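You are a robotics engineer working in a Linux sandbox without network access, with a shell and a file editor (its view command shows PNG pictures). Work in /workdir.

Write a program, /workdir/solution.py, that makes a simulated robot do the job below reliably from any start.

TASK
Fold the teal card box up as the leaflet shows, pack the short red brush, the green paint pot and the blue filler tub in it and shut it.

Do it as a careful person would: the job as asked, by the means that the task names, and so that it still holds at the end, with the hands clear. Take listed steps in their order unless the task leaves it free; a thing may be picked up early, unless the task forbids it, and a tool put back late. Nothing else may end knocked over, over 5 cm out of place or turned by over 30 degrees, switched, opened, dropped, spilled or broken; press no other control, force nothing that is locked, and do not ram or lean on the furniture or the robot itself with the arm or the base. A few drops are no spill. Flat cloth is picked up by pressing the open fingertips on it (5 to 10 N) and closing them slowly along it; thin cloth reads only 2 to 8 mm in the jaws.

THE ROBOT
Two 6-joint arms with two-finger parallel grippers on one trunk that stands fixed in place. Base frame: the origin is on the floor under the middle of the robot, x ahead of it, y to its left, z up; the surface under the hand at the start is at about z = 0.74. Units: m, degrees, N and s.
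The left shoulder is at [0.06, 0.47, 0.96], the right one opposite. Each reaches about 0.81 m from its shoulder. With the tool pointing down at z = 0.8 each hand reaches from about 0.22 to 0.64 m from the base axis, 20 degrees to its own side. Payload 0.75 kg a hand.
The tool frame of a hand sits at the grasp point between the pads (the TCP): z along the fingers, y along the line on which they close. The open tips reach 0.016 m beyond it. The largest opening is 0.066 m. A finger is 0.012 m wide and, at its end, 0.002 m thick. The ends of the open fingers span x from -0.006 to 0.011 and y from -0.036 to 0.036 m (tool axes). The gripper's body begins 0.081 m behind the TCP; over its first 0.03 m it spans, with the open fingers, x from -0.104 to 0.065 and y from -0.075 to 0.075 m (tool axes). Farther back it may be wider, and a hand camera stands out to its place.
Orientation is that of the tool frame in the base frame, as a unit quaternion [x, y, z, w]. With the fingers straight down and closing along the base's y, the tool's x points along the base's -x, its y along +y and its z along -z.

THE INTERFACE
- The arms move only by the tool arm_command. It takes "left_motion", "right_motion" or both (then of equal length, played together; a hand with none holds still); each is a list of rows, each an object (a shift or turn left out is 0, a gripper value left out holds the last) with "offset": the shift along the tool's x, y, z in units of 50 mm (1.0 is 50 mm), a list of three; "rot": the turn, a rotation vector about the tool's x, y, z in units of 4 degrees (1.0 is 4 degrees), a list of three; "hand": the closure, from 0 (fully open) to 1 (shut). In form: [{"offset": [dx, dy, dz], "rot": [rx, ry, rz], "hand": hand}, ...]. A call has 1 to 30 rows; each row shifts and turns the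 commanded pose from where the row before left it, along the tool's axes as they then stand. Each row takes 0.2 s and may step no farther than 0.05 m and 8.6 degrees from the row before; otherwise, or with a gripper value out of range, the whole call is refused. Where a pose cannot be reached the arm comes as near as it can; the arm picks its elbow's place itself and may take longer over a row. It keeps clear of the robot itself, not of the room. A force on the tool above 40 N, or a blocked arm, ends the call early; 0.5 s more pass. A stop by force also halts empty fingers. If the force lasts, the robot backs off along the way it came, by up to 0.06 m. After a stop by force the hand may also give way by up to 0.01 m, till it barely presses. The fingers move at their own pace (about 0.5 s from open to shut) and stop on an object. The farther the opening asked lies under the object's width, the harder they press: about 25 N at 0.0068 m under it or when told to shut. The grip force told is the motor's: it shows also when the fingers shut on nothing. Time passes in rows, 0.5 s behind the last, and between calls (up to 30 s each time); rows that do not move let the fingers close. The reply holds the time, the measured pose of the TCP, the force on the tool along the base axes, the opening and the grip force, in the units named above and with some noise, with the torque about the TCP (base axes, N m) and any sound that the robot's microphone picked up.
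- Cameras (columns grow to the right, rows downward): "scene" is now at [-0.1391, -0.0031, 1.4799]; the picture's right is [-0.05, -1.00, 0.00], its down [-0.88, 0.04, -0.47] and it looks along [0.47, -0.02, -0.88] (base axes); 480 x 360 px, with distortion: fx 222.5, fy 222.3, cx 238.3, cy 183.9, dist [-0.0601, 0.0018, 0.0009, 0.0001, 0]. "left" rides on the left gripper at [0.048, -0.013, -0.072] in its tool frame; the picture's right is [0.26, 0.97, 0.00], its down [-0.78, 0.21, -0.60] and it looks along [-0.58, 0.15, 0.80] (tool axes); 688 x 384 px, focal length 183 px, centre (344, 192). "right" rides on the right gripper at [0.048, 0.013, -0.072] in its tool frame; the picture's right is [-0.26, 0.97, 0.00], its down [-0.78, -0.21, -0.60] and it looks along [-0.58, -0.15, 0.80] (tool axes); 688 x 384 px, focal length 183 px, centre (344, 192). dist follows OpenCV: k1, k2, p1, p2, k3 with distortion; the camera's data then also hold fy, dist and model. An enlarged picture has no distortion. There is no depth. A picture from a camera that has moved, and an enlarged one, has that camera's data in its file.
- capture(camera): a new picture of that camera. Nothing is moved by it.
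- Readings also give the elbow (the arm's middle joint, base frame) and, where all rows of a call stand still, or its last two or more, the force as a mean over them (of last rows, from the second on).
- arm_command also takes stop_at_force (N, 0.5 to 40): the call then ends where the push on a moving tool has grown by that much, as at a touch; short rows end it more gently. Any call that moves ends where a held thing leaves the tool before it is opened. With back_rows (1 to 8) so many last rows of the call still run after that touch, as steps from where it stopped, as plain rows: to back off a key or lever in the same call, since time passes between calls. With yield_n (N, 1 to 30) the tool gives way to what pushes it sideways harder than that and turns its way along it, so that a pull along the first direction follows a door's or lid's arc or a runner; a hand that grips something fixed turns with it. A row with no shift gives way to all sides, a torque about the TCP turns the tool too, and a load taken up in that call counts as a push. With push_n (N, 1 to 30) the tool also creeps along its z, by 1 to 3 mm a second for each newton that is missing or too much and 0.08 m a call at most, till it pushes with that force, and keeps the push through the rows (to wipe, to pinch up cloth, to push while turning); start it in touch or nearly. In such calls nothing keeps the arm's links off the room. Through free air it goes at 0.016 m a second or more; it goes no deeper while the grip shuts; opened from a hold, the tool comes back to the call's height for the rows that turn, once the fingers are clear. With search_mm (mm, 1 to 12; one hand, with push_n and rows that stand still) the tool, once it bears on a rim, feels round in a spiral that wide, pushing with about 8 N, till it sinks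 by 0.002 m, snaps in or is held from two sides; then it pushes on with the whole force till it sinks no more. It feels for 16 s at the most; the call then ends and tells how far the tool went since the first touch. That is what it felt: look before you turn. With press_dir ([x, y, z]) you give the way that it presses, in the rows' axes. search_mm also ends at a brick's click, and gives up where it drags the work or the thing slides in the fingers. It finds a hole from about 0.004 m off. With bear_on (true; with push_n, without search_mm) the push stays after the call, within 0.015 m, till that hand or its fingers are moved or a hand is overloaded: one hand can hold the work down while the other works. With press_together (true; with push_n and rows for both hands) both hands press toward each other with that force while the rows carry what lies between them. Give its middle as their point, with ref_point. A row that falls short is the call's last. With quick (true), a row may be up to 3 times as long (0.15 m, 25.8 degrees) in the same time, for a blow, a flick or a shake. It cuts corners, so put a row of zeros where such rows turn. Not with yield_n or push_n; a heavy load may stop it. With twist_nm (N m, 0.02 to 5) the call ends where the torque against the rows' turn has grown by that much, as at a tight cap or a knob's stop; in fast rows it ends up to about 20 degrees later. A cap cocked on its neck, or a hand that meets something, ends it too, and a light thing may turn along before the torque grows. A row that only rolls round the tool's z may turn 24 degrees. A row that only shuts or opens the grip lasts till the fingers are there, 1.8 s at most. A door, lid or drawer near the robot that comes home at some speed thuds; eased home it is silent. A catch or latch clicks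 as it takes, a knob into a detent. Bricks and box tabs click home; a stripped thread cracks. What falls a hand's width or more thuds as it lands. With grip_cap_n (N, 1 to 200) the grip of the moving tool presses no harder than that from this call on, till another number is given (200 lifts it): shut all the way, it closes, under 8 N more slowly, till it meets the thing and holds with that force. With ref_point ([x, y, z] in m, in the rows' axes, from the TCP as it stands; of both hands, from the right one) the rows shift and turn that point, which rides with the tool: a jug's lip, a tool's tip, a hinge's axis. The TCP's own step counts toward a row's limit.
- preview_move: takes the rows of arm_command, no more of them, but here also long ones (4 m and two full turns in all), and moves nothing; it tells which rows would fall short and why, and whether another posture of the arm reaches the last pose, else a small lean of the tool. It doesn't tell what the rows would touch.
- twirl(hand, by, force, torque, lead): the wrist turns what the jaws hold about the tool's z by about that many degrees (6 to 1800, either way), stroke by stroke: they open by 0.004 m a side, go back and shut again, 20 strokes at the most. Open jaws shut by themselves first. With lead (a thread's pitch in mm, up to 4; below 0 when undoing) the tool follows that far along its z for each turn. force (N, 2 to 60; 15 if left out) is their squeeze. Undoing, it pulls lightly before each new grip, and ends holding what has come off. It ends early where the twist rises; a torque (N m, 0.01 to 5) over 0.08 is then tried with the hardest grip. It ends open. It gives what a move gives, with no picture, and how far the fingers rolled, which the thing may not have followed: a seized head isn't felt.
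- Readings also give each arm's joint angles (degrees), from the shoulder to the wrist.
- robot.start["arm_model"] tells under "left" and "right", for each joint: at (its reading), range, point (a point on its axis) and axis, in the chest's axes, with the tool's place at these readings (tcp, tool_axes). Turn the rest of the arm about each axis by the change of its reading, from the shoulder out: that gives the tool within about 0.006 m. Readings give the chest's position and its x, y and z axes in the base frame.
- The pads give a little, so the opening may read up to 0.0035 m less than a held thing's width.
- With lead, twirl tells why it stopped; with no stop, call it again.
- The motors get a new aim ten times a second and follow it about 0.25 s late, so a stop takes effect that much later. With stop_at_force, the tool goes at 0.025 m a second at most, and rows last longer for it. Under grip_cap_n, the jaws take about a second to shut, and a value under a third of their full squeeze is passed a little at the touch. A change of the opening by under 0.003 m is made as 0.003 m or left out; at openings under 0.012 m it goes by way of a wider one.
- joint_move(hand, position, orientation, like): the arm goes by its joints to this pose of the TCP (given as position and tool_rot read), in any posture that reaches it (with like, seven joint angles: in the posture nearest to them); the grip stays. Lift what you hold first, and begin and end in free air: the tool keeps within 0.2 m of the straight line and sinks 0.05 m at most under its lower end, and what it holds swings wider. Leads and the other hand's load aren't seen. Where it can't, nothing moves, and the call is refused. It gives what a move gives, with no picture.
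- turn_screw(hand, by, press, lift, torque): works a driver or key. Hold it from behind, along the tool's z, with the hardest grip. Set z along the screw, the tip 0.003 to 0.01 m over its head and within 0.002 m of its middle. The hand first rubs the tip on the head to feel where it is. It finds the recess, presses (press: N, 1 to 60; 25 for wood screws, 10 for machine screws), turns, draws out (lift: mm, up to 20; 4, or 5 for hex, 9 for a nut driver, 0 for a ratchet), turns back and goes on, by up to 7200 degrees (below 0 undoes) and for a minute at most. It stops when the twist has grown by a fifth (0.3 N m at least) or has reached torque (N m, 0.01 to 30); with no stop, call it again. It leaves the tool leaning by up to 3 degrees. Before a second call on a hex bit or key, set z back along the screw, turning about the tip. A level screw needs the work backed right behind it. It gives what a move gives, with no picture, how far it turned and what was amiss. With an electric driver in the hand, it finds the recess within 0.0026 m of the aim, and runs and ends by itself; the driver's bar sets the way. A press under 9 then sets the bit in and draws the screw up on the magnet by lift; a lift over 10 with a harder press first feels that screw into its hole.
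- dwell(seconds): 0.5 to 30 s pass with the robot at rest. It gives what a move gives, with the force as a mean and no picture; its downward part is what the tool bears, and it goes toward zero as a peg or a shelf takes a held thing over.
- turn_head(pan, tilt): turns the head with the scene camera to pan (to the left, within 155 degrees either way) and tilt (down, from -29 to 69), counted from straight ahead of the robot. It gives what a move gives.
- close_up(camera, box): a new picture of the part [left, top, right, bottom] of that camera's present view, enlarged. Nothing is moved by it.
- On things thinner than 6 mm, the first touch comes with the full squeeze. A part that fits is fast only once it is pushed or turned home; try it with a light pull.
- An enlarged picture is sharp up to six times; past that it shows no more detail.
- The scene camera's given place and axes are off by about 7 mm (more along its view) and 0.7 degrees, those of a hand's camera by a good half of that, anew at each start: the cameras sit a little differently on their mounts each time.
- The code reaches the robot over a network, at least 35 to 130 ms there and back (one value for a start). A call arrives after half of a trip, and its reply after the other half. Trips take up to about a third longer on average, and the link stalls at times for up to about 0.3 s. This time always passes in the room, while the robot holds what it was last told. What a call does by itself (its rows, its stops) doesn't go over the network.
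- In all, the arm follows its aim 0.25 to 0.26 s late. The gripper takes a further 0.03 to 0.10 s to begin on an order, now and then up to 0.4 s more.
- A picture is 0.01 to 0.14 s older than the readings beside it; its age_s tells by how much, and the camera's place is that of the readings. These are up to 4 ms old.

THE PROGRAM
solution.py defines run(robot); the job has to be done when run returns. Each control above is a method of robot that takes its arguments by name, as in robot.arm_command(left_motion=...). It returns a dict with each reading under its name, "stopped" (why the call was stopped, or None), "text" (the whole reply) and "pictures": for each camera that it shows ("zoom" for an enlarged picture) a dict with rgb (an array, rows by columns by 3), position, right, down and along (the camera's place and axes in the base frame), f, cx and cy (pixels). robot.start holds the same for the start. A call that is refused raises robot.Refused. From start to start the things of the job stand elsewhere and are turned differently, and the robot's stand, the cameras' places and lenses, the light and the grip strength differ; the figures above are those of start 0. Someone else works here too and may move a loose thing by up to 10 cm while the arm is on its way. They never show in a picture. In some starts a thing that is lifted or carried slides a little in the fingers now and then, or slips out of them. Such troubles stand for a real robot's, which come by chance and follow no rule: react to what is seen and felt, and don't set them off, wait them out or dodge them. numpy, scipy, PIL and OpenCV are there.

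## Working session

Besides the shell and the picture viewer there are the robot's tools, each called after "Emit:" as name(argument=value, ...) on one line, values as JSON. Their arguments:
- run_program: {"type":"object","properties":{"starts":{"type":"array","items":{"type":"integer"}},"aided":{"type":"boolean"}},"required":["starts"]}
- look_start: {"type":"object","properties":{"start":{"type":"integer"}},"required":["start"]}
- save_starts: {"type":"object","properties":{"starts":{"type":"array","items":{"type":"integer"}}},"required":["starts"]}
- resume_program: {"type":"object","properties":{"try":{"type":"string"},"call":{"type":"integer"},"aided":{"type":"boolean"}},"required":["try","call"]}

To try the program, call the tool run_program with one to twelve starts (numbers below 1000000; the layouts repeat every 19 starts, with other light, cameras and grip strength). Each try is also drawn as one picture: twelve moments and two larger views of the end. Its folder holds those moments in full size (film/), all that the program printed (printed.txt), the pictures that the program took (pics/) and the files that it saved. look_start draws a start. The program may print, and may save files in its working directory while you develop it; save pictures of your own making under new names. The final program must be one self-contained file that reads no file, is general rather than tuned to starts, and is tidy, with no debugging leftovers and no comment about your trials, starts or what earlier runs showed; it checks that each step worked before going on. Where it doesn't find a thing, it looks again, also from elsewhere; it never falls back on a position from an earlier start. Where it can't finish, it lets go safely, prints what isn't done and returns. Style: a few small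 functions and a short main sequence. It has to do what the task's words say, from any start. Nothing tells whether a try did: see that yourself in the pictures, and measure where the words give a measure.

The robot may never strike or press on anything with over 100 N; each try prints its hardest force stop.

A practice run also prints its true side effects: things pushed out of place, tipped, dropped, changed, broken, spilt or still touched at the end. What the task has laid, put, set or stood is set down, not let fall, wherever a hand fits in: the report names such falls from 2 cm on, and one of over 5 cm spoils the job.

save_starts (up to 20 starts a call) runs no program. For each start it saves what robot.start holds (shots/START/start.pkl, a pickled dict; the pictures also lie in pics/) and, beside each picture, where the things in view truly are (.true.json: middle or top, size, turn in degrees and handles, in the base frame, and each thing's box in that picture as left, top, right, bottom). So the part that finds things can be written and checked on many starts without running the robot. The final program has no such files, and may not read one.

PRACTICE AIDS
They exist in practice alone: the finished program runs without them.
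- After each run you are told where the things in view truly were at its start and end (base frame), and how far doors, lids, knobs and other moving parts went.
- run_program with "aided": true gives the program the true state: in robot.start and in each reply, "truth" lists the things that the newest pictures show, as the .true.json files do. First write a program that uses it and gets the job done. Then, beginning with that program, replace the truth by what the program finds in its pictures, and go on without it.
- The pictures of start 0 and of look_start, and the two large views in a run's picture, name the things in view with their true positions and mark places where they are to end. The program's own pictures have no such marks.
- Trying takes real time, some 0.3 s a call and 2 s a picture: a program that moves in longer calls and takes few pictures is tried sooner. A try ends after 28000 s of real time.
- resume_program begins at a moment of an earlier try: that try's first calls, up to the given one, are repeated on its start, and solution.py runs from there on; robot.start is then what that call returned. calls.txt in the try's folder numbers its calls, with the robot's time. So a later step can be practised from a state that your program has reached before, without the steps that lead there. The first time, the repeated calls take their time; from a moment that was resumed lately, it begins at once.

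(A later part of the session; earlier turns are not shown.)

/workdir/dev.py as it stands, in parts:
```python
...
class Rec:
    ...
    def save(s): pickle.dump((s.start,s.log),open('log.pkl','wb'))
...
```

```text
truly, at the start (base frame, m): teal card box middle [0.339, -0.049, 0.741], turned 148.0 degrees; short red brush middle [0.298, 0.301, 0.748], turned -28.0 degrees; teal card box inside top [0.338, -0.05, 0.743], turned 148.0 degrees; green paint pot middle [0.284, 0.169, 0.757], turned 60.0 degrees; blue filler tub middle [0.436, 0.267, 0.754], turned -103.0 degrees; teal card box front wall middle [0.397, 0.044, 0.741], turned to -0.0 degrees (shut 90.0, open 0.0); teal card box left side middle [0.431, -0.107, 0.741], turned to 0.0 degrees (shut 90.0, open 0.0); teal card box right side middle [0.247, 0.01, 0.741], turned to 0.0 degrees (shut 90.0, open 0.0); teal card box wall top middle [0.411, 0.066, 0.741], turned to -0.0 degrees (shut 90.0, open 0.0); teal card box back wall middle [0.281, -0.141, 0.741], turned to -0.0 degrees (shut 90.0, open 0.0); teal card box left front ear middle [0.491, -0.013, 0.741], turned to -0.0 degrees (shut 90.0, open 0.0); teal card box inner wall middle [0.425, 0.087, 0.741], turned to 0.0 degrees (shut 90.0, open 0.0); teal card box right front ear middle [0.307, 0.104, 0.741], turned to -0.0 degrees (shut 90.0, open 0.0); teal card box left back ear middle [0.373, -0.199, 0.741], turned to 0.0 degrees (shut 90.0, open 0.0); teal card box lid middle [0.225, -0.229, 0.741], turned to -0.0 degrees (shut 90.0, open 0.0); teal card box left lid wing middle [0.307, -0.285, 0.741], turned to 0.0 degrees (shut 90.0, open 0.0)
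truly, at the end (base frame, m): teal card box middle [0.343, -0.009, 0.741], turned 169.0 degrees; short red brush middle [0.329, -0.056, 0.751], turned -12.0 degrees; teal card box inside top [0.343, -0.011, 0.743], turned 169.0 degrees; green paint pot middle [0.306, 0.009, 0.76], turned 38.0 degrees; leaflet middle [0.626, -0.33, 0.873], turned 90.0 degrees; teal card box back wall middle [0.327, -0.094, 0.764], turned to 90.5 degrees (shut 90.0, open 0.0); teal card box wall top middle [0.359, 0.073, 0.787], turned to 83.3 degrees (shut 90.0, open 0.0); teal card box right back ear middle [0.267, -0.079, 0.764], turned to 90.1 degrees (shut 90.0, open 0.0); teal card box front wall middle [0.36, 0.076, 0.764], turned to 89.4 degrees (shut 90.0, open 0.0); teal card box inner wall middle [0.358, 0.069, 0.765], turned to 95.7 degrees (shut 90.0, open 0.0); teal card box lid flap middle [0.358, 0.066, 0.762], turned to 88.6 degrees (shut 90.0, open 0.0); teal card box lid middle [0.342, -0.014, 0.783], turned to 91.8 degrees (shut 90.0, open 0.0); teal card box left lid wing middle [0.424, -0.027, 0.766], turned to 87.6 degrees (shut 90.0, open 0.0)
truly, parts that move: teal card box front wall turns from 90 (shut) to 0 (open) degrees: -0 at the start, -0 to 90.6 on the way, 89.4 at the end; teal card box left side turns from 90 (shut) to 0 (open) degrees: 0 at the start, 0 to 149.1 on the way, 89.4 at the end; teal card box right side turns from 90 (shut) to 0 (open) degrees: 0 at the start, 0 to 150.9 on the way, 89.7 at the end; teal card box wall top turns from 90 (shut) to 0 (open) degrees: -0 at the start, -0 to 98.4 on the way, 83.3 at the end; teal card box back wall turns from 90 (shut) to 0 (open) degrees: -0 at the start, -0.4 to 90.6 on the way, 90.5 at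 the end; teal card box left front ear turns from 90 (shut) to 0 (open) degrees: -0 at the start, -38.2 to 146.6 on the way, 89.6 at the end; teal card box inner wall turns from 90 (shut) to 0 (open) degrees: 0 at the start, 0 to 107 on the way, 95.7 at the end; teal card box right front ear turns from 90 (shut) to 0 (open) degrees: -0 at the start, -45.8 to 149 on the way, 89.6 at the end
The box is folded, packed and shut.

start 404: the program ran to its end; ended at 987 s after 494 calls; force stops 0; side effects: none; picture: runs/078_start404/film.png
truly, at the start (base frame, m): teal card box middle [0.285, -0.249, 0.741], turned 161.0 degrees; short red brush middle [0.331, 0.039, 0.748], turned 95.0 degrees; teal card box inside top [0.285, -0.25, 0.743], turned 161.0 degrees; green paint pot middle [0.342, 0.218, 0.757], turned 57.0 degrees; blue filler tub middle [0.415, 0.049, 0.754], turned 125.0 degrees; teal card box left side middle [0.388, -0.284, 0.741], turned to 0.0 degrees (shut 90.0, open 0.0); teal card box left front ear middle [0.425, -0.179, 0.741], turned to -0.0 degrees (shut 90.0, open 0.0); teal card box front wall middle [0.321, -0.145, 0.741], turned to -0.0 degrees (shut 90.0, open 0.0); teal card box wall top middle [0.329, -0.121, 0.741], turned to -0.0 degrees (shut 90.0, open 0.0); teal card box inner wall middle [0.338, -0.097, 0.741], turned to 0.0 degrees (shut 90.0, open 0.0); teal card box left back ear middle [0.353, -0.387, 0.741], turned to 0.0 degrees (shut 90.0, open 0.0); teal card box back wall middle [0.25, -0.352, 0.741], turned to -0.0 degrees (shut 90.0, open 0.0); teal card box right front ear middle [0.219, -0.107, 0.741], turned to -0.0 degrees (shut 90.0, open 0.0); leaflet middle [0.606, -0.036, 0.873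], turned -91.0 degrees; teal card box left lid wing middle [0.308, -0.485, 0.741], turned to 0.0 degrees (shut 90.0, open 0.0); teal card box lid middle [0.216, -0.45, 0.741], turned to 0.0 degrees (shut 90.0, open 0.0)
truly, at the end (base frame, m): teal card box middle [0.341, -0.023, 0.741], turned 169.0 degrees; short red brush middle [0.33, -0.068, 0.751], turned 167.0 degrees; teal card box inside top [0.341, -0.024, 0.743], turned 169.0 degrees; green paint pot middle [0.312, 0.0, 0.76], turned 44.0 degrees; leaflet middle [0.581, -0.531, 0.873], turned 89.0 degrees; teal card box back wall middle [0.325, -0.108, 0.764], turned to 90.5 degrees (shut 90.0, open 0.0); teal card box right back ear middle [0.266, -0.093, 0.764], turned to 90.0 degrees (shut 90.0, open 0.0); teal card box wall top middle [0.357, 0.059, 0.787], turned to 83.6 degrees (shut 90.0, open 0.0); teal card box front wall middle [0.358, 0.063, 0.764], turned to 89.4 degrees (shut 90.0, open 0.0); teal card box inner wall middle [0.356, 0.056, 0.765], turned to 95.4 degrees (shut 90.0, open 0.0); teal card box lid flap middle [0.356, 0.052, 0.762], turned to 88.6 degrees (shut 90.0, open 0.0); teal card box lid middle [0.341, -0.027, 0.783], turned to 91.8 degrees (shut 90.0, open 0.0); teal card box left lid wing middle [0.422, -0.04, 0.766], turned to 87.6 degrees (shut 90.0, open 0.0); teal card box left side middle [0.427, -0.039, 0.764], turned to 89.4 degrees (shut 90.0, open 0.0); teal card box right lid wing middle [0.26, -0.01, 0.766], turned to 87.6 degrees (shut 90.0, open 0.0)
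truly, parts that move: teal card box left side turns from 90 (shut) to 0 (open) degrees: 0 at the start, 0 to 154.9 on the way, 89.4 at the end; teal card box left front ear turns from 90 (shut) to 0 (open) degrees: -0 at the start, -59.2 to 149.2 on the way, 89.6 at the end; teal card box front wall turns from 90 (shut) to 0 (open) degrees: -0 at the start, -0.1 to 90.5 on the way, 89.4 at the end; teal card box wall top turns from 90 (shut) to 0 (open) degrees: -0 at the start, -0 to 98.4 on the way, 83.6 at the end; teal card box inner wall turns from 90 (shut) to 0 (open) degrees: 0 at the start, 0 to 108.7 on the way, 95.4 at the end; teal card box left back ear turns from 90 (shut) to 0 (open) degrees: 0 at the start, -59.1 to 151.6 on the way, 90.1 at the end; teal card box back wall turns from 90 (shut) to 0 (open) degrees: -0 at the start, -0.5 to 90.6 on the way, 90.5 at the end; teal card box right front ear turns from 90 (shut) to 0 (open) degrees: -0 at the start, -35.9 to 146.1 on the way, 89.6 at the end
The box is folded, packed and shut.

start 405: the program ran to its end; ended at 1001 s after 495 calls; force stops 0; side effects: none; picture: runs/078_start405/film.png
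truly, at the start (base frame, m): teal card box middle [0.381, -0.209, 0.741], turned -172.0 degrees; short red brush middle [0.418, 0.025, 0.748], turned -34.0 degrees; teal card box inside top [0.382, -0.21, 0.743], turned -172.0 degrees; green paint pot middle [0.315, 0.193, 0.757], turned 33.0 degrees; blue filler tub middle [0.469, 0.218, 0.754], turned -37.0 degrees; teal card box right side middle [0.273, -0.224, 0.741], turned to 0.0 degrees (shut 90.0, open 0.0); teal card box right front ear middle [0.258, -0.113, 0.741], turned to -0.0 degrees (shut 90.0, open 0.0); teal card box front wall middle [0.366, -0.1, 0.741], turned to -0.0 degrees (shut 90.0, open 0.0); teal card box wall top middle [0.363, -0.075, 0.741], turned to -0.0 degrees (shut 90.0, open 0.0); teal card box inner wall middle [0.359, -0.05, 0.741], turned to 0.0 degrees (shut 90.0, open 0.0); teal card box right back ear middle [0.288, -0.331, 0.741], turned to 0.0 degrees (shut 90.0, open 0.0); teal card box back wall middle [0.396, -0.317, 0.741], turned to -0.0 degrees (shut 90.0, open 0.0); teal card box left side middle [0.489, -0.194, 0.741], turned to 0.0 degrees (shut 90.0, open 0.0); teal card box left front ear middle [0.474, -0.083, 0.741], turned to -0.0 degrees (shut 90.0, open 0.0); teal card box left back ear middle [0.504, -0.301, 0.741], turned to 0.0 degrees (shut 90.0, open 0.0); teal card box right lid wing middle [0.313, -0.437, 0.741], turned to 0.0 degrees (shut 90.0, open 0.0)
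truly, at the end (base frame, m): teal card box middle [0.338, -0.022, 0.741], turned 168.0 degrees; short red brush middle [0.325, -0.065, 0.751], turned -14.0 degrees; teal card box inside top [0.337, -0.024, 0.743], turned 168.0 degrees; green paint pot middle [0.307, 0.0, 0.76], turned 20.0 degrees; teal card box back wall middle [0.319, -0.107, 0.764], turned to 90.5 degrees (shut 90.0, open 0.0); teal card box right back ear middle [0.26, -0.09, 0.764], turned to 90.0 degrees (shut 90.0, open 0.0); teal card box right front ear middle [0.299, 0.072, 0.764], turned to 89.6 degrees (shut 90.0, open 0.0); teal card box wall top middle [0.355, 0.059, 0.787], turned to 81.0 degrees (shut 90.0, open 0.0); teal card box front wall middle [0.356, 0.063, 0.764], turned to 89.4 degrees (shut 90.0, open 0.0); leaflet middle [0.676, -0.48, 0.873], turned 90.0 degrees; teal card box inner wall middle [0.355, 0.056, 0.765], turned to 98.0 degrees (shut 90.0, open 0.0); teal card box lid flap middle [0.354, 0.052, 0.762], turned to 88.8 degrees (shut 90.0, open 0.0); teal card box lid middle [0.337, -0.027, 0.784], turned to 91.5 degrees (shut 90.0, open 0.0); teal card box left lid wing middle [0.418, -0.042, 0.766], turned to 87.6 degrees (shut 90.0, open 0.0); teal card box left side middle [0.422, -0.041, 0.764], turned to 89.6 degrees (shut 90.0, open 0.0)
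truly, parts that move: teal card box right side turns from 90 (shut) to 0 (open) degrees: 0 at the start, 0 to 143.6 on the way, 88.8 at the end; teal card box right front ear turns from 90 (shut) to 0 (open) degrees: -0 at the start, -21.2 to 148.4 on the way, 89.6 at the end; teal card box front wall turns from 90 (shut) to 0 (open) degrees: -0 at the start, -0.1 to 90.6 on the way, 89.4 at the end; teal card box wall top turns from 90 (shut) to 0 (open) degrees: -0 at the start, -0 to 98.5 on the way, 81 at the end; teal card box inner wall turns from 90 (shut) to 0 (open) degrees: 0 at the start, 0 to 108.3 on the way, 98 at the end; teal card box right back ear turns from 90 (shut) to 0 (open) degrees: 0 at the start, -21.2 to 148.2 on the way, 90 at the end; teal card box back wall turns from 90 (shut) to 0 (open) degrees: -0 at the start, -0.2 to 90.6 on the way, 90.5 at the end; teal card box left side turns from 90 (shut) to 0 (open) degrees: 0 at the start, 0 to 155.6 on the way, 89.6 at the end
The box is folded, packed and shut.

start 406: the program ran to its end; ended at 983 s after 489 calls; force stops 0; side effects: none; picture: runs/078_start406/film.png
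truly, at the start (base frame, m): teal card box middle [0.323, -0.21, 0.741], turned -164.0 degrees; short red brush middle [0.359, 0.228, 0.748], turned 42.0 degrees; teal card box inside top [0.324, -0.211, 0.743], turned -164.0 degrees; green paint pot middle [0.399, 0.072, 0.757], turned 161.0 degrees; blue filler tub middle [0.319, 0.057, 0.754], turned -85.0 degrees; teal card box left side middle [0.428, -0.18, 0.741], turned to 0.0 degrees (shut 90.0, open 0.0); teal card box left front ear middle [0.398, -0.073, 0.741], turned to -0.0 degrees (shut 90.0, open 0.0); teal card box front wall middle [0.294, -0.104, 0.741], turned to -0.0 degrees (shut 90.0, open 0.0); teal card box wall top middle [0.287, -0.079, 0.741], turned to -0.0 degrees (shut 90.0, open 0.0); teal card box left back ear middle [0.457, -0.285, 0.741], turned to 0.0 degrees (shut 90.0, open 0.0); teal card box inner wall middle [0.28, -0.055, 0.741], turned to 0.0 degrees (shut 90.0, open 0.0); teal card box back wall middle [0.353, -0.315, 0.741], turned to -0.0 degrees (shut 90.0, open 0.0); teal card box right side middle [0.218, -0.239, 0.741], turned to 0.0 degrees (shut 90.0, open 0.0); teal card box right back ear middle [0.247, -0.343, 0.741], turned to 0.0 degrees (shut 90.0, open 0.0); leaflet middle [0.619, 0.025, 0.873], turned -87.0 degrees; teal card box left lid wing middle [0.477, -0.391, 0.741], turned to 0.0 degrees (shut 90.0, open 0.0)
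truly, at the end (base frame, m): teal card box middle [0.337, -0.024, 0.741], turned 171.0 degrees; teal card box inside top [0.337, -0.026, 0.743], turned 171.0 degrees; green paint pot middle [0.3, -0.004, 0.76], turned 154.0 degrees; teal card box back wall middle [0.323, -0.11, 0.764], turned to 90.6 degrees (shut 90.0, open 0.0); leaflet middle [0.626, -0.48, 0.873], turned 90.0 degrees; teal card box right back ear middle [0.263, -0.097, 0.764], turned to 90.0 degrees (shut 90.0, open 0.0); teal card box wall top middle [0.351, 0.058, 0.787], turned to 83.1 degrees (shut 90.0, open 0.0); teal card box front wall middle [0.351, 0.061, 0.764], turned to 89.4 degrees (shut 90.0, open 0.0); teal card box inner wall middle [0.35, 0.054, 0.765], turned to 95.9 degrees (shut 90.0, open 0.0); teal card box lid flap middle [0.35, 0.051, 0.763], turned to 89.0 degrees (shut 90.0, open 0.0); teal card box lid middle [0.337, -0.029, 0.784], turned to 91.4 degrees (shut 90.0, open 0.0); teal card box left lid wing middle [0.419, -0.04, 0.766], turned to 87.6 degrees (shut 90.0, open 0.0); teal card box left side middle [0.423, -0.038, 0.764], turned to 89.7 degrees (shut 90.0, open 0.0); teal card box right lid wing middle [0.255, -0.013, 0.766], turned to 87.5 degrees (shut 90.0, open 0.0); teal card box right side middle [0.252, -0.011, 0.764], turned to 89.3 degrees (shut 90.0, open 0.0)
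truly, parts that move: teal card box left side turns from 90 (shut) to 0 (open) degrees: 0 at the start, 0 to 152.1 on the way, 89.7 at the end; teal card box left front ear turns from 90 (shut) to 0 (open) degrees: -0 at the start, -49.3 to 146 on the way, 89.6 at the end; teal card box front wall turns from 90 (shut) to 0 (open) degrees: -0 at the start, -0.1 to 90.1 on the way, 89.4 at the end; teal card box wall top turns from 90 (shut) to 0 (open) degrees: -0 at the start, -0 to 97.9 on the way, 83.1 at the end; teal card box left back ear turns from 90 (shut) to 0 (open) degrees: 0 at the start, -49.2 to 154.2 on the way, 90.7 at the end; teal card box inner wall turns from 90 (shut) to 0 (open) degrees: 0 at the start, 0 to 106.8 on the way, 95.9 at the end; teal card box back wall turns from 90 (shut) to 0 (open) degrees: -0 at the start, -0.4 to 90.6 on the way, 90.6 at the end; teal card box right side turns from 90 (shut) to 0 (open) degrees: 0 at the start, 0 to 150.1 on the way, 89.3 at the end
The box is folded, packed and shut.

start 407: the program ran to its end; ended at 1032 s after 497 calls; force stops 0; side effects: none; picture: runs/078_start407/film.png
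truly, at the start (base frame, m): teal card box middle [0.401, -0.11, 0.741], turned 158.0 degrees; short red brush middle [0.446, 0.276, 0.748], turned 110.0 degrees; teal card box inside top [0.401, -0.112, 0.743], turned 158.0 degrees; green paint pot middle [0.55, 0.143, 0.757], turned -6.0 degrees; blue filler tub middle [0.322, 0.141, 0.754], turned 46.0 degrees; teal card box right side middle [0.3, -0.07, 0.741], turned to 0.0 degrees (shut 90.0, open 0.0); teal card box right front ear middle [0.342, 0.034, 0.741], turned to -0.0 degrees (shut 90.0, open 0.0); teal card box front wall middle [0.442, -0.009, 0.741], turned to -0.0 degrees (shut 90.0, open 0.0); teal card box right back ear middle [0.26, -0.171, 0.741], turned to 0.0 degrees (shut 90.0, open 0.0); teal card box back wall middle [0.361, -0.212, 0.741], turned to -0.0 degrees (shut 90.0, open 0.0); teal card box wall top middle [0.452, 0.015, 0.741], turned to -0.0 degrees (shut 90.0, open 0.0); teal card box inner wall middle [0.461, 0.039, 0.741], turned to 0.0 degrees (shut 90.0, open 0.0); teal card box left side middle [0.503, -0.151, 0.741], turned to 0.0 degrees (shut 90.0, open 0.0); teal card box left front ear middle [0.544, -0.047, 0.741], turned to -0.0 degrees (shut 90.0, open 0.0); teal card box left back ear middle [0.462, -0.252, 0.741], turned to 0.0 degrees (shut 90.0, open 0.0); teal card box right lid wing middle [0.229, -0.274, 0.741], turned to 0.0 degrees (shut 90.0, open 0.0)
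truly, at the end (base frame, m): teal card box middle [0.335, -0.019, 0.741], turned 170.0 degrees; teal card box inside top [0.335, -0.021, 0.743], turned 170.0 degrees; green paint pot middle [0.305, 0.002, 0.76], turned -18.0 degrees; blue filler tub middle [0.372, -0.013, 0.757], turned 34.0 degrees; teal card box back wall middle [0.321, -0.104, 0.764], turned to 90.6 degrees (shut 90.0, open 0.0); teal card box right back ear middle [0.261, -0.091, 0.764], turned to 90.1 degrees (shut 90.0, open 0.0); teal card box wall top middle [0.349, 0.063, 0.787], turned to 82.6 degrees (shut 90.0, open 0.0); leaflet middle [0.676, -0.38, 0.873], turned 90.0 degrees; teal card box front wall middle [0.35, 0.067, 0.764], turned to 89.4 degrees (shut 90.0, open 0.0); teal card box inner wall middle [0.349, 0.06, 0.765], turned to 96.4 degrees (shut 90.0, open 0.0); teal card box lid flap middle [0.348, 0.056, 0.763], turned to 88.9 degrees (shut 90.0, open 0.0); teal card box lid middle [0.335, -0.023, 0.784], turned to 91.5 degrees (shut 90.0, open 0.0); teal card box left lid wing middle [0.417, -0.035, 0.766], turned to 87.6 degrees (shut 90.0, open 0.0); teal card box left side middle [0.421, -0.034, 0.764], turned to 90.0 degrees (shut 90.0, open 0.0); teal card box right lid wing middle [0.253, -0.007, 0.766], turned to 87.6 degrees (shut 90.0, open 0.0)
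truly, parts that move: teal card box right side turns from 90 (shut) to 0 (open) degrees: 0 at the start, 0 to 145.7 on the way, 88.8 at the end; teal card box right front ear turns from 90 (shut) to 0 (open) degrees: -0 at the start, -27 to 148 on the way, 89.6 at the end; teal card box front wall turns from 90 (shut) to 0 (open) degrees: -0 at the start, -0.1 to 90.6 on the way, 89.4 at the end; teal card box right back ear turns from 90 (shut) to 0 (open) degrees: 0 at the start, -26.9 to 145.9 on the way, 90.1 at the end; teal card box back wall turns from 90 (shut) to 0 (open) degrees: -0 at the start, -0.3 to 90.6 on the way, 90.6 at the end; teal card box wall top turns from 90 (shut) to 0 (open) degrees: -0 at the start, -0 to 98.4 on the way, 82.6 at the end; teal card box inner wall turns from 90 (shut) to 0 (open) degrees: 0 at the start, 0 to 109.1 on the way, 96.4 at the end; teal card box left side turns from 90 (shut) to 0 (open) degrees: 0 at the start, 0 to 158.6 on the way, 90 at the end
The box is folded, packed and shut.

start 408: the program ran to its end; ended at 980 s after 491 calls; force stops 0; side effects: none; picture: runs/078_start408/film.png
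truly, at the start (base frame, m): teal card box middle [0.323, -0.25, 0.741], turned 159.0 degrees; short red brush middle [0.339, 0.183, 0.748], turned -23.0 degrees; teal card box inside top [0.323, -0.251, 0.743], turned 159.0 degrees; green paint pot middle [0.348, 0.07, 0.757], turned -71.0 degrees; blue filler tub middle [0.343, -0.007, 0.754], turned -70.0 degrees; teal card box inner wall middle [0.381, -0.1, 0.741], turned to 0.0 degrees (shut 90.0, open 0.0); leaflet middle [0.592, -0.037, 0.873], turned -91.0 degrees; teal card box wall top middle [0.372, -0.123, 0.741], turned to -0.0 degrees (shut 90.0, open 0.0); teal card box right front ear middle [0.261, -0.106, 0.741], turned to -0.0 degrees (shut 90.0, open 0.0); teal card box front wall middle [0.362, -0.147, 0.741], turned to -0.0 degrees (shut 90.0, open 0.0); teal card box right side middle [0.221, -0.21, 0.741], turned to 0.0 degrees (shut 90.0, open 0.0); teal card box left front ear middle [0.465, -0.184, 0.741], turned to -0.0 degrees (shut 90.0, open 0.0); teal card box left side middle [0.425, -0.289, 0.741], turned to 0.0 degrees (shut 90.0, open 0.0); teal card box back wall middle [0.284, -0.352, 0.741], turned to -0.0 degrees (shut 90.0, open 0.0); teal card box right back ear middle [0.183, -0.312, 0.741], turned to 0.0 degrees (shut 90.0, open 0.0); teal card box left back ear middle [0.386, -0.39, 0.741], turned to 0.0 degrees (shut 90.0, open 0.0)
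truly, at the end (base frame, m): teal card box middle [0.332, -0.013, 0.741], turned 172.0 degrees; teal card box inside top [0.332, -0.015, 0.743], turned 172.0 degrees; green paint pot middle [0.297, 0.006, 0.76], turned -101.0 degrees; leaflet middle [0.578, -0.53, 0.873], turned 90.0 degrees; teal card box back wall middle [0.319, -0.099, 0.764], turned to 90.5 degrees (shut 90.0, open 0.0); teal card box wall top middle [0.344, 0.069, 0.787], turned to 82.4 degrees (shut 90.0, open 0.0); teal card box front wall middle [0.345, 0.073, 0.764], turned to 89.4 degrees (shut 90.0, open 0.0); teal card box inner wall middle [0.344, 0.066, 0.765], turned to 96.6 degrees (shut 90.0, open 0.0); teal card box lid flap middle [0.343, 0.062, 0.762], turned to 88.6 degrees (shut 90.0, open 0.0); teal card box lid middle [0.331, -0.018, 0.783], turned to 91.8 degrees (shut 90.0, open 0.0); teal card box left lid wing middle [0.413, -0.028, 0.766], turned to 87.6 degrees (shut 90.0, open 0.0); teal card box left side middle [0.417, -0.026, 0.764], turned to 89.9 degrees (shut 90.0, open 0.0)
truly, parts that move: teal card box inner wall turns from 90 (shut) to 0 (open) degrees: 0 at the start, 0 to 109.3 on the way, 96.6 at the end; teal card box wall top turns from 90 (shut) to 0 (open) degrees: -0 at the start, -0 to 98.7 on the way, 82.4 at the end; teal card box right front ear turns from 90 (shut) to 0 (open) degrees: -0 at the start, -28.5 to 148.3 on the way, 89.6 at the end; teal card box front wall turns from 90 (shut) to 0 (open) degrees: -0 at the start, -0.1 to 90.5 on the way, 89.4 at the end; teal card box right side turns from 90 (shut) to 0 (open) degrees: 0 at the start, 0 to 146.8 on the way, 88.8 at the end; teal card box left front ear turns from 90 (shut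) to 0 (open) degrees: -0 at the start, -69.3 to 147.5 on the way, 89.6 at the end; teal card box left side turns from 90 (shut) to 0 (open) degrees: 0 at the start, 0 to 157.9 on the way, 89.9 at the end; teal card box back wall turns from 90 (shut) to 0 (open) degrees: -0 at the start, -0.5 to 90.6 on the way, 90.5 at the end
The box is folded, packed and shut.

start 409: the program ran to its end; ended at 1007 s after 512 calls; force stops 0; side effects: none; picture: runs/078_start409/film.png
truly, at the start (base frame, m): teal card box middle [0.355, -0.221, 0.741], turned -177.0 degrees; short red brush middle [0.45, 0.161, 0.748], turned 87.0 degrees; teal card box inside top [0.355, -0.222, 0.743], turned -177.0 degrees; green paint pot middle [0.294, 0.062, 0.757], turned 168.0 degrees; blue filler tub middle [0.485, 0.038, 0.754], turned -136.0 degrees; teal card box inner wall middle [0.346, -0.06, 0.741], turned to 0.0 degrees (shut 90.0, open 0.0); teal card box front wall middle [0.349, -0.111, 0.741], turned to -0.0 degrees (shut 90.0, open 0.0); teal card box left side middle [0.464, -0.215, 0.741], turned to 0.0 degrees (shut 90.0, open 0.0); teal card box wall top middle [0.347, -0.086, 0.741], turned to -0.0 degrees (shut 90.0, open 0.0); teal card box left front ear middle [0.457, -0.103, 0.741], turned to -0.0 degrees (shut 90.0, open 0.0); teal card box right side middle [0.246, -0.226, 0.741], turned to 0.0 degrees (shut 90.0, open 0.0); teal card box back wall middle [0.36, -0.33, 0.741], turned to -0.0 degrees (shut 90.0, open 0.0); teal card box left back ear middle [0.469, -0.323, 0.741], turned to 0.0 degrees (shut 90.0, open 0.0); teal card box right front ear middle [0.24, -0.115, 0.741], turned to -0.0 degrees (shut 90.0, open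 0.0); teal card box right back ear middle [0.252, -0.335, 0.741], turned to 0.0 degrees (shut 90.0, open 0.0); teal card box lid middle [0.366, -0.433, 0.741], turned to 0.0 degrees (shut 90.0, open 0.0)
truly, at the end (base frame, m): teal card box middle [0.344, -0.017, 0.741], turned 170.0 degrees; short red brush middle [0.332, -0.061, 0.751], turned 168.0 degrees; green paint pot middle [0.308, 0.003, 0.76], turned 161.0 degrees; teal card box back wall middle [0.33, -0.102, 0.764], turned to 90.5 degrees (shut 90.0, open 0.0); teal card box wall top middle [0.358, 0.066, 0.787], turned to 82.5 degrees (shut 90.0, open 0.0); teal card box front wall middle [0.359, 0.069, 0.764], turned to 89.4 degrees (shut 90.0, open 0.0); teal card box inner wall middle [0.357, 0.062, 0.765], turned to 96.5 degrees (shut 90.0, open 0.0); leaflet middle [0.676, -0.48, 0.873], turned 90.0 degrees; teal card box lid flap middle [0.357, 0.059, 0.762], turned to 88.7 degrees (shut 90.0, open 0.0); teal card box lid middle [0.343, -0.021, 0.783], turned to 91.6 degrees (shut 90.0, open 0.0); teal card box left lid wing middle [0.425, -0.033, 0.766], turned to 87.6 degrees (shut 90.0, open 0.0); teal card box left side middle [0.43, -0.031, 0.764], turned to 89.4 degrees (shut 90.0, open 0.0)
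truly, parts that move: teal card box inner wall turns from 90 (shut) to 0 (open) degrees: 0 at the start, 0 to 109.2 on the way, 96.5 at the end; teal card box front wall turns from 90 (shut) to 0 (open) degrees: -0 at the start, -0.1 to 90.2 on the way, 89.4 at the end; teal card box left side turns from 90 (shut) to 0 (open) degrees: 0 at the start, 0 to 150.7 on the way, 89.4 at the end; teal card box wall top turns from 90 (shut) to 0 (open) degrees: -0 at the start, -0 to 97.9 on the way, 82.5 at the end; teal card box left front ear turns from 90 (shut) to 0 (open) degrees: -0 at the start, -44.2 to 145.6 on the way, 89.6 at the end; teal card box right side turns from 90 (shut) to 0 (open) degrees: 0 at the start, 0 to 146.8 on the way, 88.8 at the end; teal card box back wall turns from 90 (shut) to 0 (open) degrees: -0 at the start, -0.3 to 90.6 on the way, 90.5 at the end; teal card box left back ear turns from 90 (shut) to 0 (open) degrees: 0 at the start, -44.2 to 150 on the way, 90 at the end
The box is folded, packed and shut.

start 410: the program ran to its end; ended at 987 s after 480 calls; force stops 0; side effects: none; picture: runs/078_start410/film.png
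truly, at the start (base frame, m): teal card box middle [0.326, -0.176, 0.741], turned -176.0 degrees; short red brush middle [0.307, 0.168, 0.748], turned -147.0 degrees; teal card box inside top [0.326, -0.177, 0.743], turned -176.0 degrees; green paint pot middle [0.398, 0.083, 0.757], turned 74.0 degrees; blue filler tub middle [0.35, 0.255, 0.754], turned -4.0 degrees; teal card box left side middle [0.434, -0.167, 0.741], turned to 0.0 degrees (shut 90.0, open 0.0); teal card box front wall middle [0.317, -0.067, 0.741], turned to -0.0 degrees (shut 90.0, open 0.0); teal card box left front ear middle [0.426, -0.056, 0.741], turned to -0.0 degrees (shut 90.0, open 0.0); teal card box left back ear middle [0.442, -0.276, 0.741], turned to 0.0 degrees (shut 90.0, open 0.0); teal card box back wall middle [0.334, -0.284, 0.741], turned to -0.0 degrees (shut 90.0, open 0.0); teal card box wall top middle [0.315, -0.041, 0.741], turned to -0.0 degrees (shut 90.0, open 0.0); teal card box right side middle [0.217, -0.184, 0.741], turned to 0.0 degrees (shut 90.0, open 0.0); teal card box inner wall middle [0.313, -0.015, 0.741], turned to 0.0 degrees (shut 90.0, open 0.0); teal card box right front ear middle [0.208, -0.072, 0.741], turned to -0.0 degrees (shut 90.0, open 0.0); leaflet middle [0.621, 0.101, 0.873], turned -85.0 degrees; teal card box right back ear middle [0.225, -0.292, 0.741], turned to 0.0 degrees (shut 90.0, open 0.0)
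truly, at the end (base frame, m): teal card box middle [0.343, -0.004, 0.741], turned 173.0 degrees; teal card box inside top [0.342, -0.006, 0.743], turned 173.0 degrees; green paint pot middle [0.311, 0.014, 0.76], turned 66.0 degrees; leaflet middle [0.626, -0.43, 0.873], turned 90.0 degrees; teal card box back wall middle [0.332, -0.09, 0.764], turned to 90.5 degrees (shut 90.0, open 0.0); teal card box wall top middle [0.353, 0.079, 0.787], turned to 84.2 degrees (shut 90.0, open 0.0); teal card box right back ear middle [0.271, -0.079, 0.764], turned to 90.0 degrees (shut 90.0, open 0.0); teal card box front wall middle [0.353, 0.082, 0.764], turned to 89.4 degrees (shut 90.0, open 0.0); teal card box inner wall middle [0.352, 0.075, 0.765], turned to 94.8 degrees (shut 90.0, open 0.0); teal card box lid flap middle [0.352, 0.072, 0.763], turned to 89.1 degrees (shut 90.0, open 0.0); teal card box lid middle [0.342, -0.008, 0.784], turned to 91.3 degrees (shut 90.0, open 0.0)
truly, parts that move: teal card box left side turns from 90 (shut) to 0 (open) degrees: 0 at the start, 0 to 152.5 on the way, 89.7 at the end; teal card box front wall turns from 90 (shut) to 0 (open) degrees: -0 at the start, -0.1 to 90.6 on the way, 89.4 at the end; teal card box left front ear turns from 90 (shut) to 0 (open) degrees: -0 at the start, -50.7 to 148.2 on the way, 89.6 at the end; teal card box left back ear turns from 90 (shut) to 0 (open) degrees: 0 at the start, -50.6 to 149.7 on the way, 90 at the end; teal card box back wall turns from 90 (shut) to 0 (open) degrees: -0 at the start, -0.4 to 90.6 on the way, 90.5 at the end; teal card box wall top turns from 90 (shut) to 0 (open) degrees: -0 at the start, -0 to 98.3 on the way, 84.2 at the end; teal card box right side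 turns from 90 (shut) to 0 (open) degrees: 0 at the start, 0 to 151 on the way, 89.2 at the end; teal card box inner wall turns from 90 (shut) to 0 (open) degrees: 0 at the start, 0 to 104.1 on the way, 94.8 at the end
The box is folded, packed and shut.

start 411: the program ran to its end; ended at 1024 s after 503 calls; force stops 0; side effects: none; picture: runs/078_start411/film.png
truly, at the start (base frame, m): teal card box middle [0.364, -0.127, 0.741], turned 154.0 degrees; short red brush middle [0.439, 0.121, 0.748], turned -178.0 degrees; teal card box inside top [0.363, -0.129, 0.743], turned 154.0 degrees; green paint pot middle [0.318, 0.134, 0.757], turned 29.0 degrees; blue filler tub middle [0.498, 0.192, 0.754], turned -92.0 degrees; teal card box back wall middle [0.316, -0.225, 0.741], turned to -0.0 degrees (shut 90.0, open 0.0); teal card box right side middle [0.266, -0.079, 0.741], turned to 0.0 degrees (shut 90.0, open 0.0); teal card box right back ear middle [0.219, -0.177, 0.741], turned to 0.0 degrees (shut 90.0, open 0.0); teal card box right front ear middle [0.315, 0.021, 0.741], turned to -0.0 degrees (shut 90.0, open 0.0); teal card box left side middle [0.462, -0.175, 0.741], turned to 0.0 degrees (shut 90.0, open 0.0); teal card box left back ear middle [0.415, -0.272, 0.741], turned to 0.0 degrees (shut 90.0, open 0.0); teal card box front wall middle [0.412, -0.029, 0.741], turned to -0.0 degrees (shut 90.0, open 0.0); teal card box lid middle [0.271, -0.319, 0.741], turned to 0.0 degrees (shut 90.0, open 0.0); teal card box wall top middle [0.423, -0.005, 0.741], turned to -0.0 degrees (shut 90.0, open 0.0); teal card box right lid wing middle [0.18, -0.278, 0.741], turned to 0.0 degrees (shut 90.0, open 0.0); teal card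 box left front ear middle [0.511, -0.074, 0.741], turned to -0.0 degrees (shut 90.0, open 0.0)
truly, at the end (base frame, m): teal card box middle [0.348, 0.001, 0.741], turned 172.0 degrees; short red brush middle [0.34, -0.045, 0.751], turned 170.0 degrees; teal card box inside top [0.348, 0.0, 0.743], turned 172.0 degrees; green paint pot middle [0.315, 0.019, 0.76], turned 21.0 degrees; leaflet middle [0.626, -0.48, 0.873], turned 90.0 degrees; teal card box wall top middle [0.359, 0.084, 0.787], turned to 83.1 degrees (shut 90.0, open 0.0); teal card box back wall middle [0.336, -0.084, 0.764], turned to 90.5 degrees (shut 90.0, open 0.0); teal card box front wall middle [0.36, 0.087, 0.764], turned to 89.4 degrees (shut 90.0, open 0.0); teal card box right back ear middle [0.276, -0.072, 0.764], turned to 90.7 degrees (shut 90.0, open 0.0); teal card box inner wall middle [0.359, 0.08, 0.765], turned to 95.9 degrees (shut 90.0, open 0.0); teal card box lid flap middle [0.358, 0.077, 0.762], turned to 88.6 degrees (shut 90.0, open 0.0); teal card box lid middle [0.347, -0.003, 0.783], turned to 91.8 degrees (shut 90.0, open 0.0); teal card box right side middle [0.262, 0.013, 0.764], turned to 89.4 degrees (shut 90.0, open 0.0)
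truly, parts that move: teal card box back wall turns from 90 (shut) to 0 (open) degrees: -0 at the start, -0.8 to 90.6 on the way, 90.5 at the end; teal card box right side turns from 90 (shut) to 0 (open) degrees: 0 at the start, 0 to 148.8 on the way, 89.4 at the end; teal card box right back ear turns from 90 (shut) to 0 (open) degrees: 0 at the start, -37.3 to 148.9 on the way, 90.7 at the end; teal card box right front ear turns from 90 (shut) to 0 (open) degrees: -0 at the start, -37.4 to 149.8 on the way, 89.6 at the end; teal card box left side turns from 90 (shut) to 0 (open) degrees: 0 at the start, 0 to 145.1 on the way, 89.4 at the end; teal card box left back ear turns from 90 (shut) to 0 (open) degrees: 0 at the start, -25 to 150.5 on the way, 90.4 at the end; teal card box front wall turns from 90 (shut) to 0 (open) degrees: -0 at the start, -0 to 90.2 on the way, 89.4 at the end; teal card box lid turns from 90 (shut) to 0 (open) degrees: 0 at the start, -0.6 to 91.8 on the way, 91.8 at the end
The box is folded, packed and shut.
```

```bash
cd /workdir && cmp solution.py old/final_078.py && echo same && ls runs/078_start400/pics | tail -24 && tail -32 runs/078_start400/calls.txt | tr '\n' ';'
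```

```text
same
506_zoom.json
506_zoom.png
508_left.json
508_left.png
512_zoom.json
512_zoom.png
521_zoom.json
521_zoom.png
522_zoom.json
522_zoom.png
524_zoom.json
524_zoom.png
527_zoom.json
527_zoom.png
532_zoom.json
532_zoom.png
539_zoom.json
539_zoom.png
544_zoom.json
544_zoom.png
557_zoom.json
557_zoom.png
558_zoom.json
558_zoom.png
474 915.8 s arm_command;475 915.9 s close_up;476 920.4 s arm_command;477 925.4 s arm_command;478 927.3 s arm_command;479 928.7 s arm_command;480 928.7 s close_up;481 935.4 s arm_command;482 940.6 s arm_command;483 943.1 s arm_command;484 946.1 s arm_command;485 949.1 s arm_command;486 951.6 s arm_command;487 951.7 s close_up;488 958.3 s arm_command;489 960.7 s arm_command;490 962.1 s arm_command;491 962.2 s close_up;492 964.4 s arm_command;493 966.0 s arm_command;494 967.7 s arm_command;495 969.4 s arm_command;496 977.9 s dwell;497 980.1 s arm_command;498 981.6 s arm_command;499 983.6 s arm_command;500 989.0 s arm_command;501 989.8 s joint_move;502 990.5 s joint_move;503 1001.1 s dwell;504 1001.1 s close_up;505 1002.5 s close_up;
```

View /workdir/runs/078_start400/film.png

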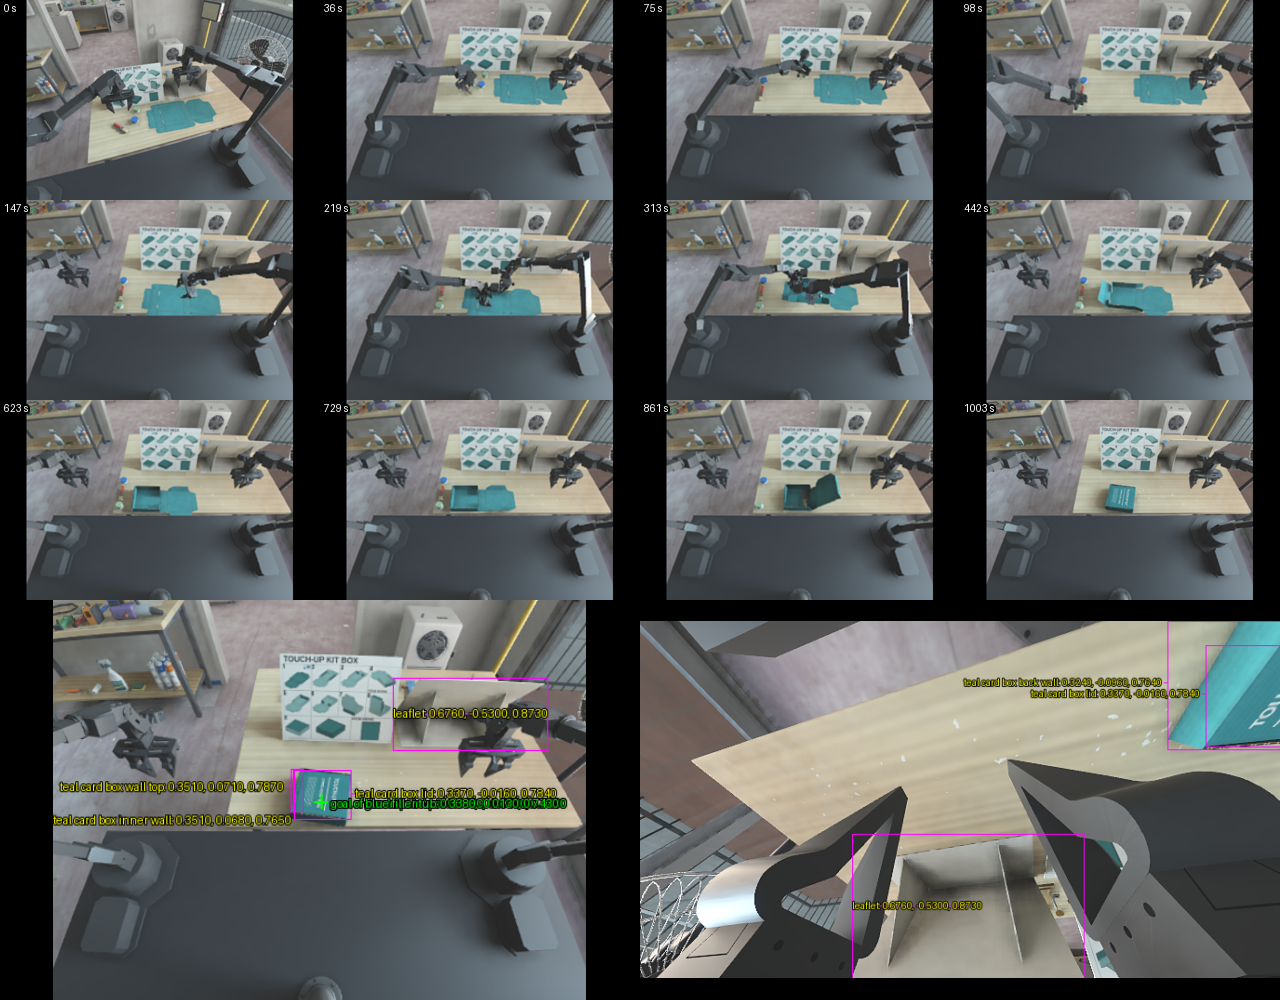

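```bash
cd /workdir && cat > t43.py <<'E'
import sys,glob
from PIL import Image,ImageDraw
D=sorted(glob.glob(f'runs/{sys.argv[1]}_start*')); W,H=266,200
M=Image.new('RGB',(W*6,H*((len(D)+2)//3)))
for i,d in enumerate(D):
    left=sorted(glob.glob(d+'/pics/*_left.png'))[-1][:-9]
    Zs=sorted(glob.glob(d+'/pics/*_zoom.png')); after=[z for z in Zs if z[:-9]>left]
    for k,p in enumerate((after[1],Zs[-1])):
        im=Image.open(p).convert('RGB').resize((W,H)); ImageDraw.Draw(im).text((3,3),d[-3:],fill=(255,255,0)); M.paste(im,(W*(2*(i%3)+k),H*(i//3)))
M.save('pics/ends.png')
E
python3 t43.py 078
```

```text
(no output)
```

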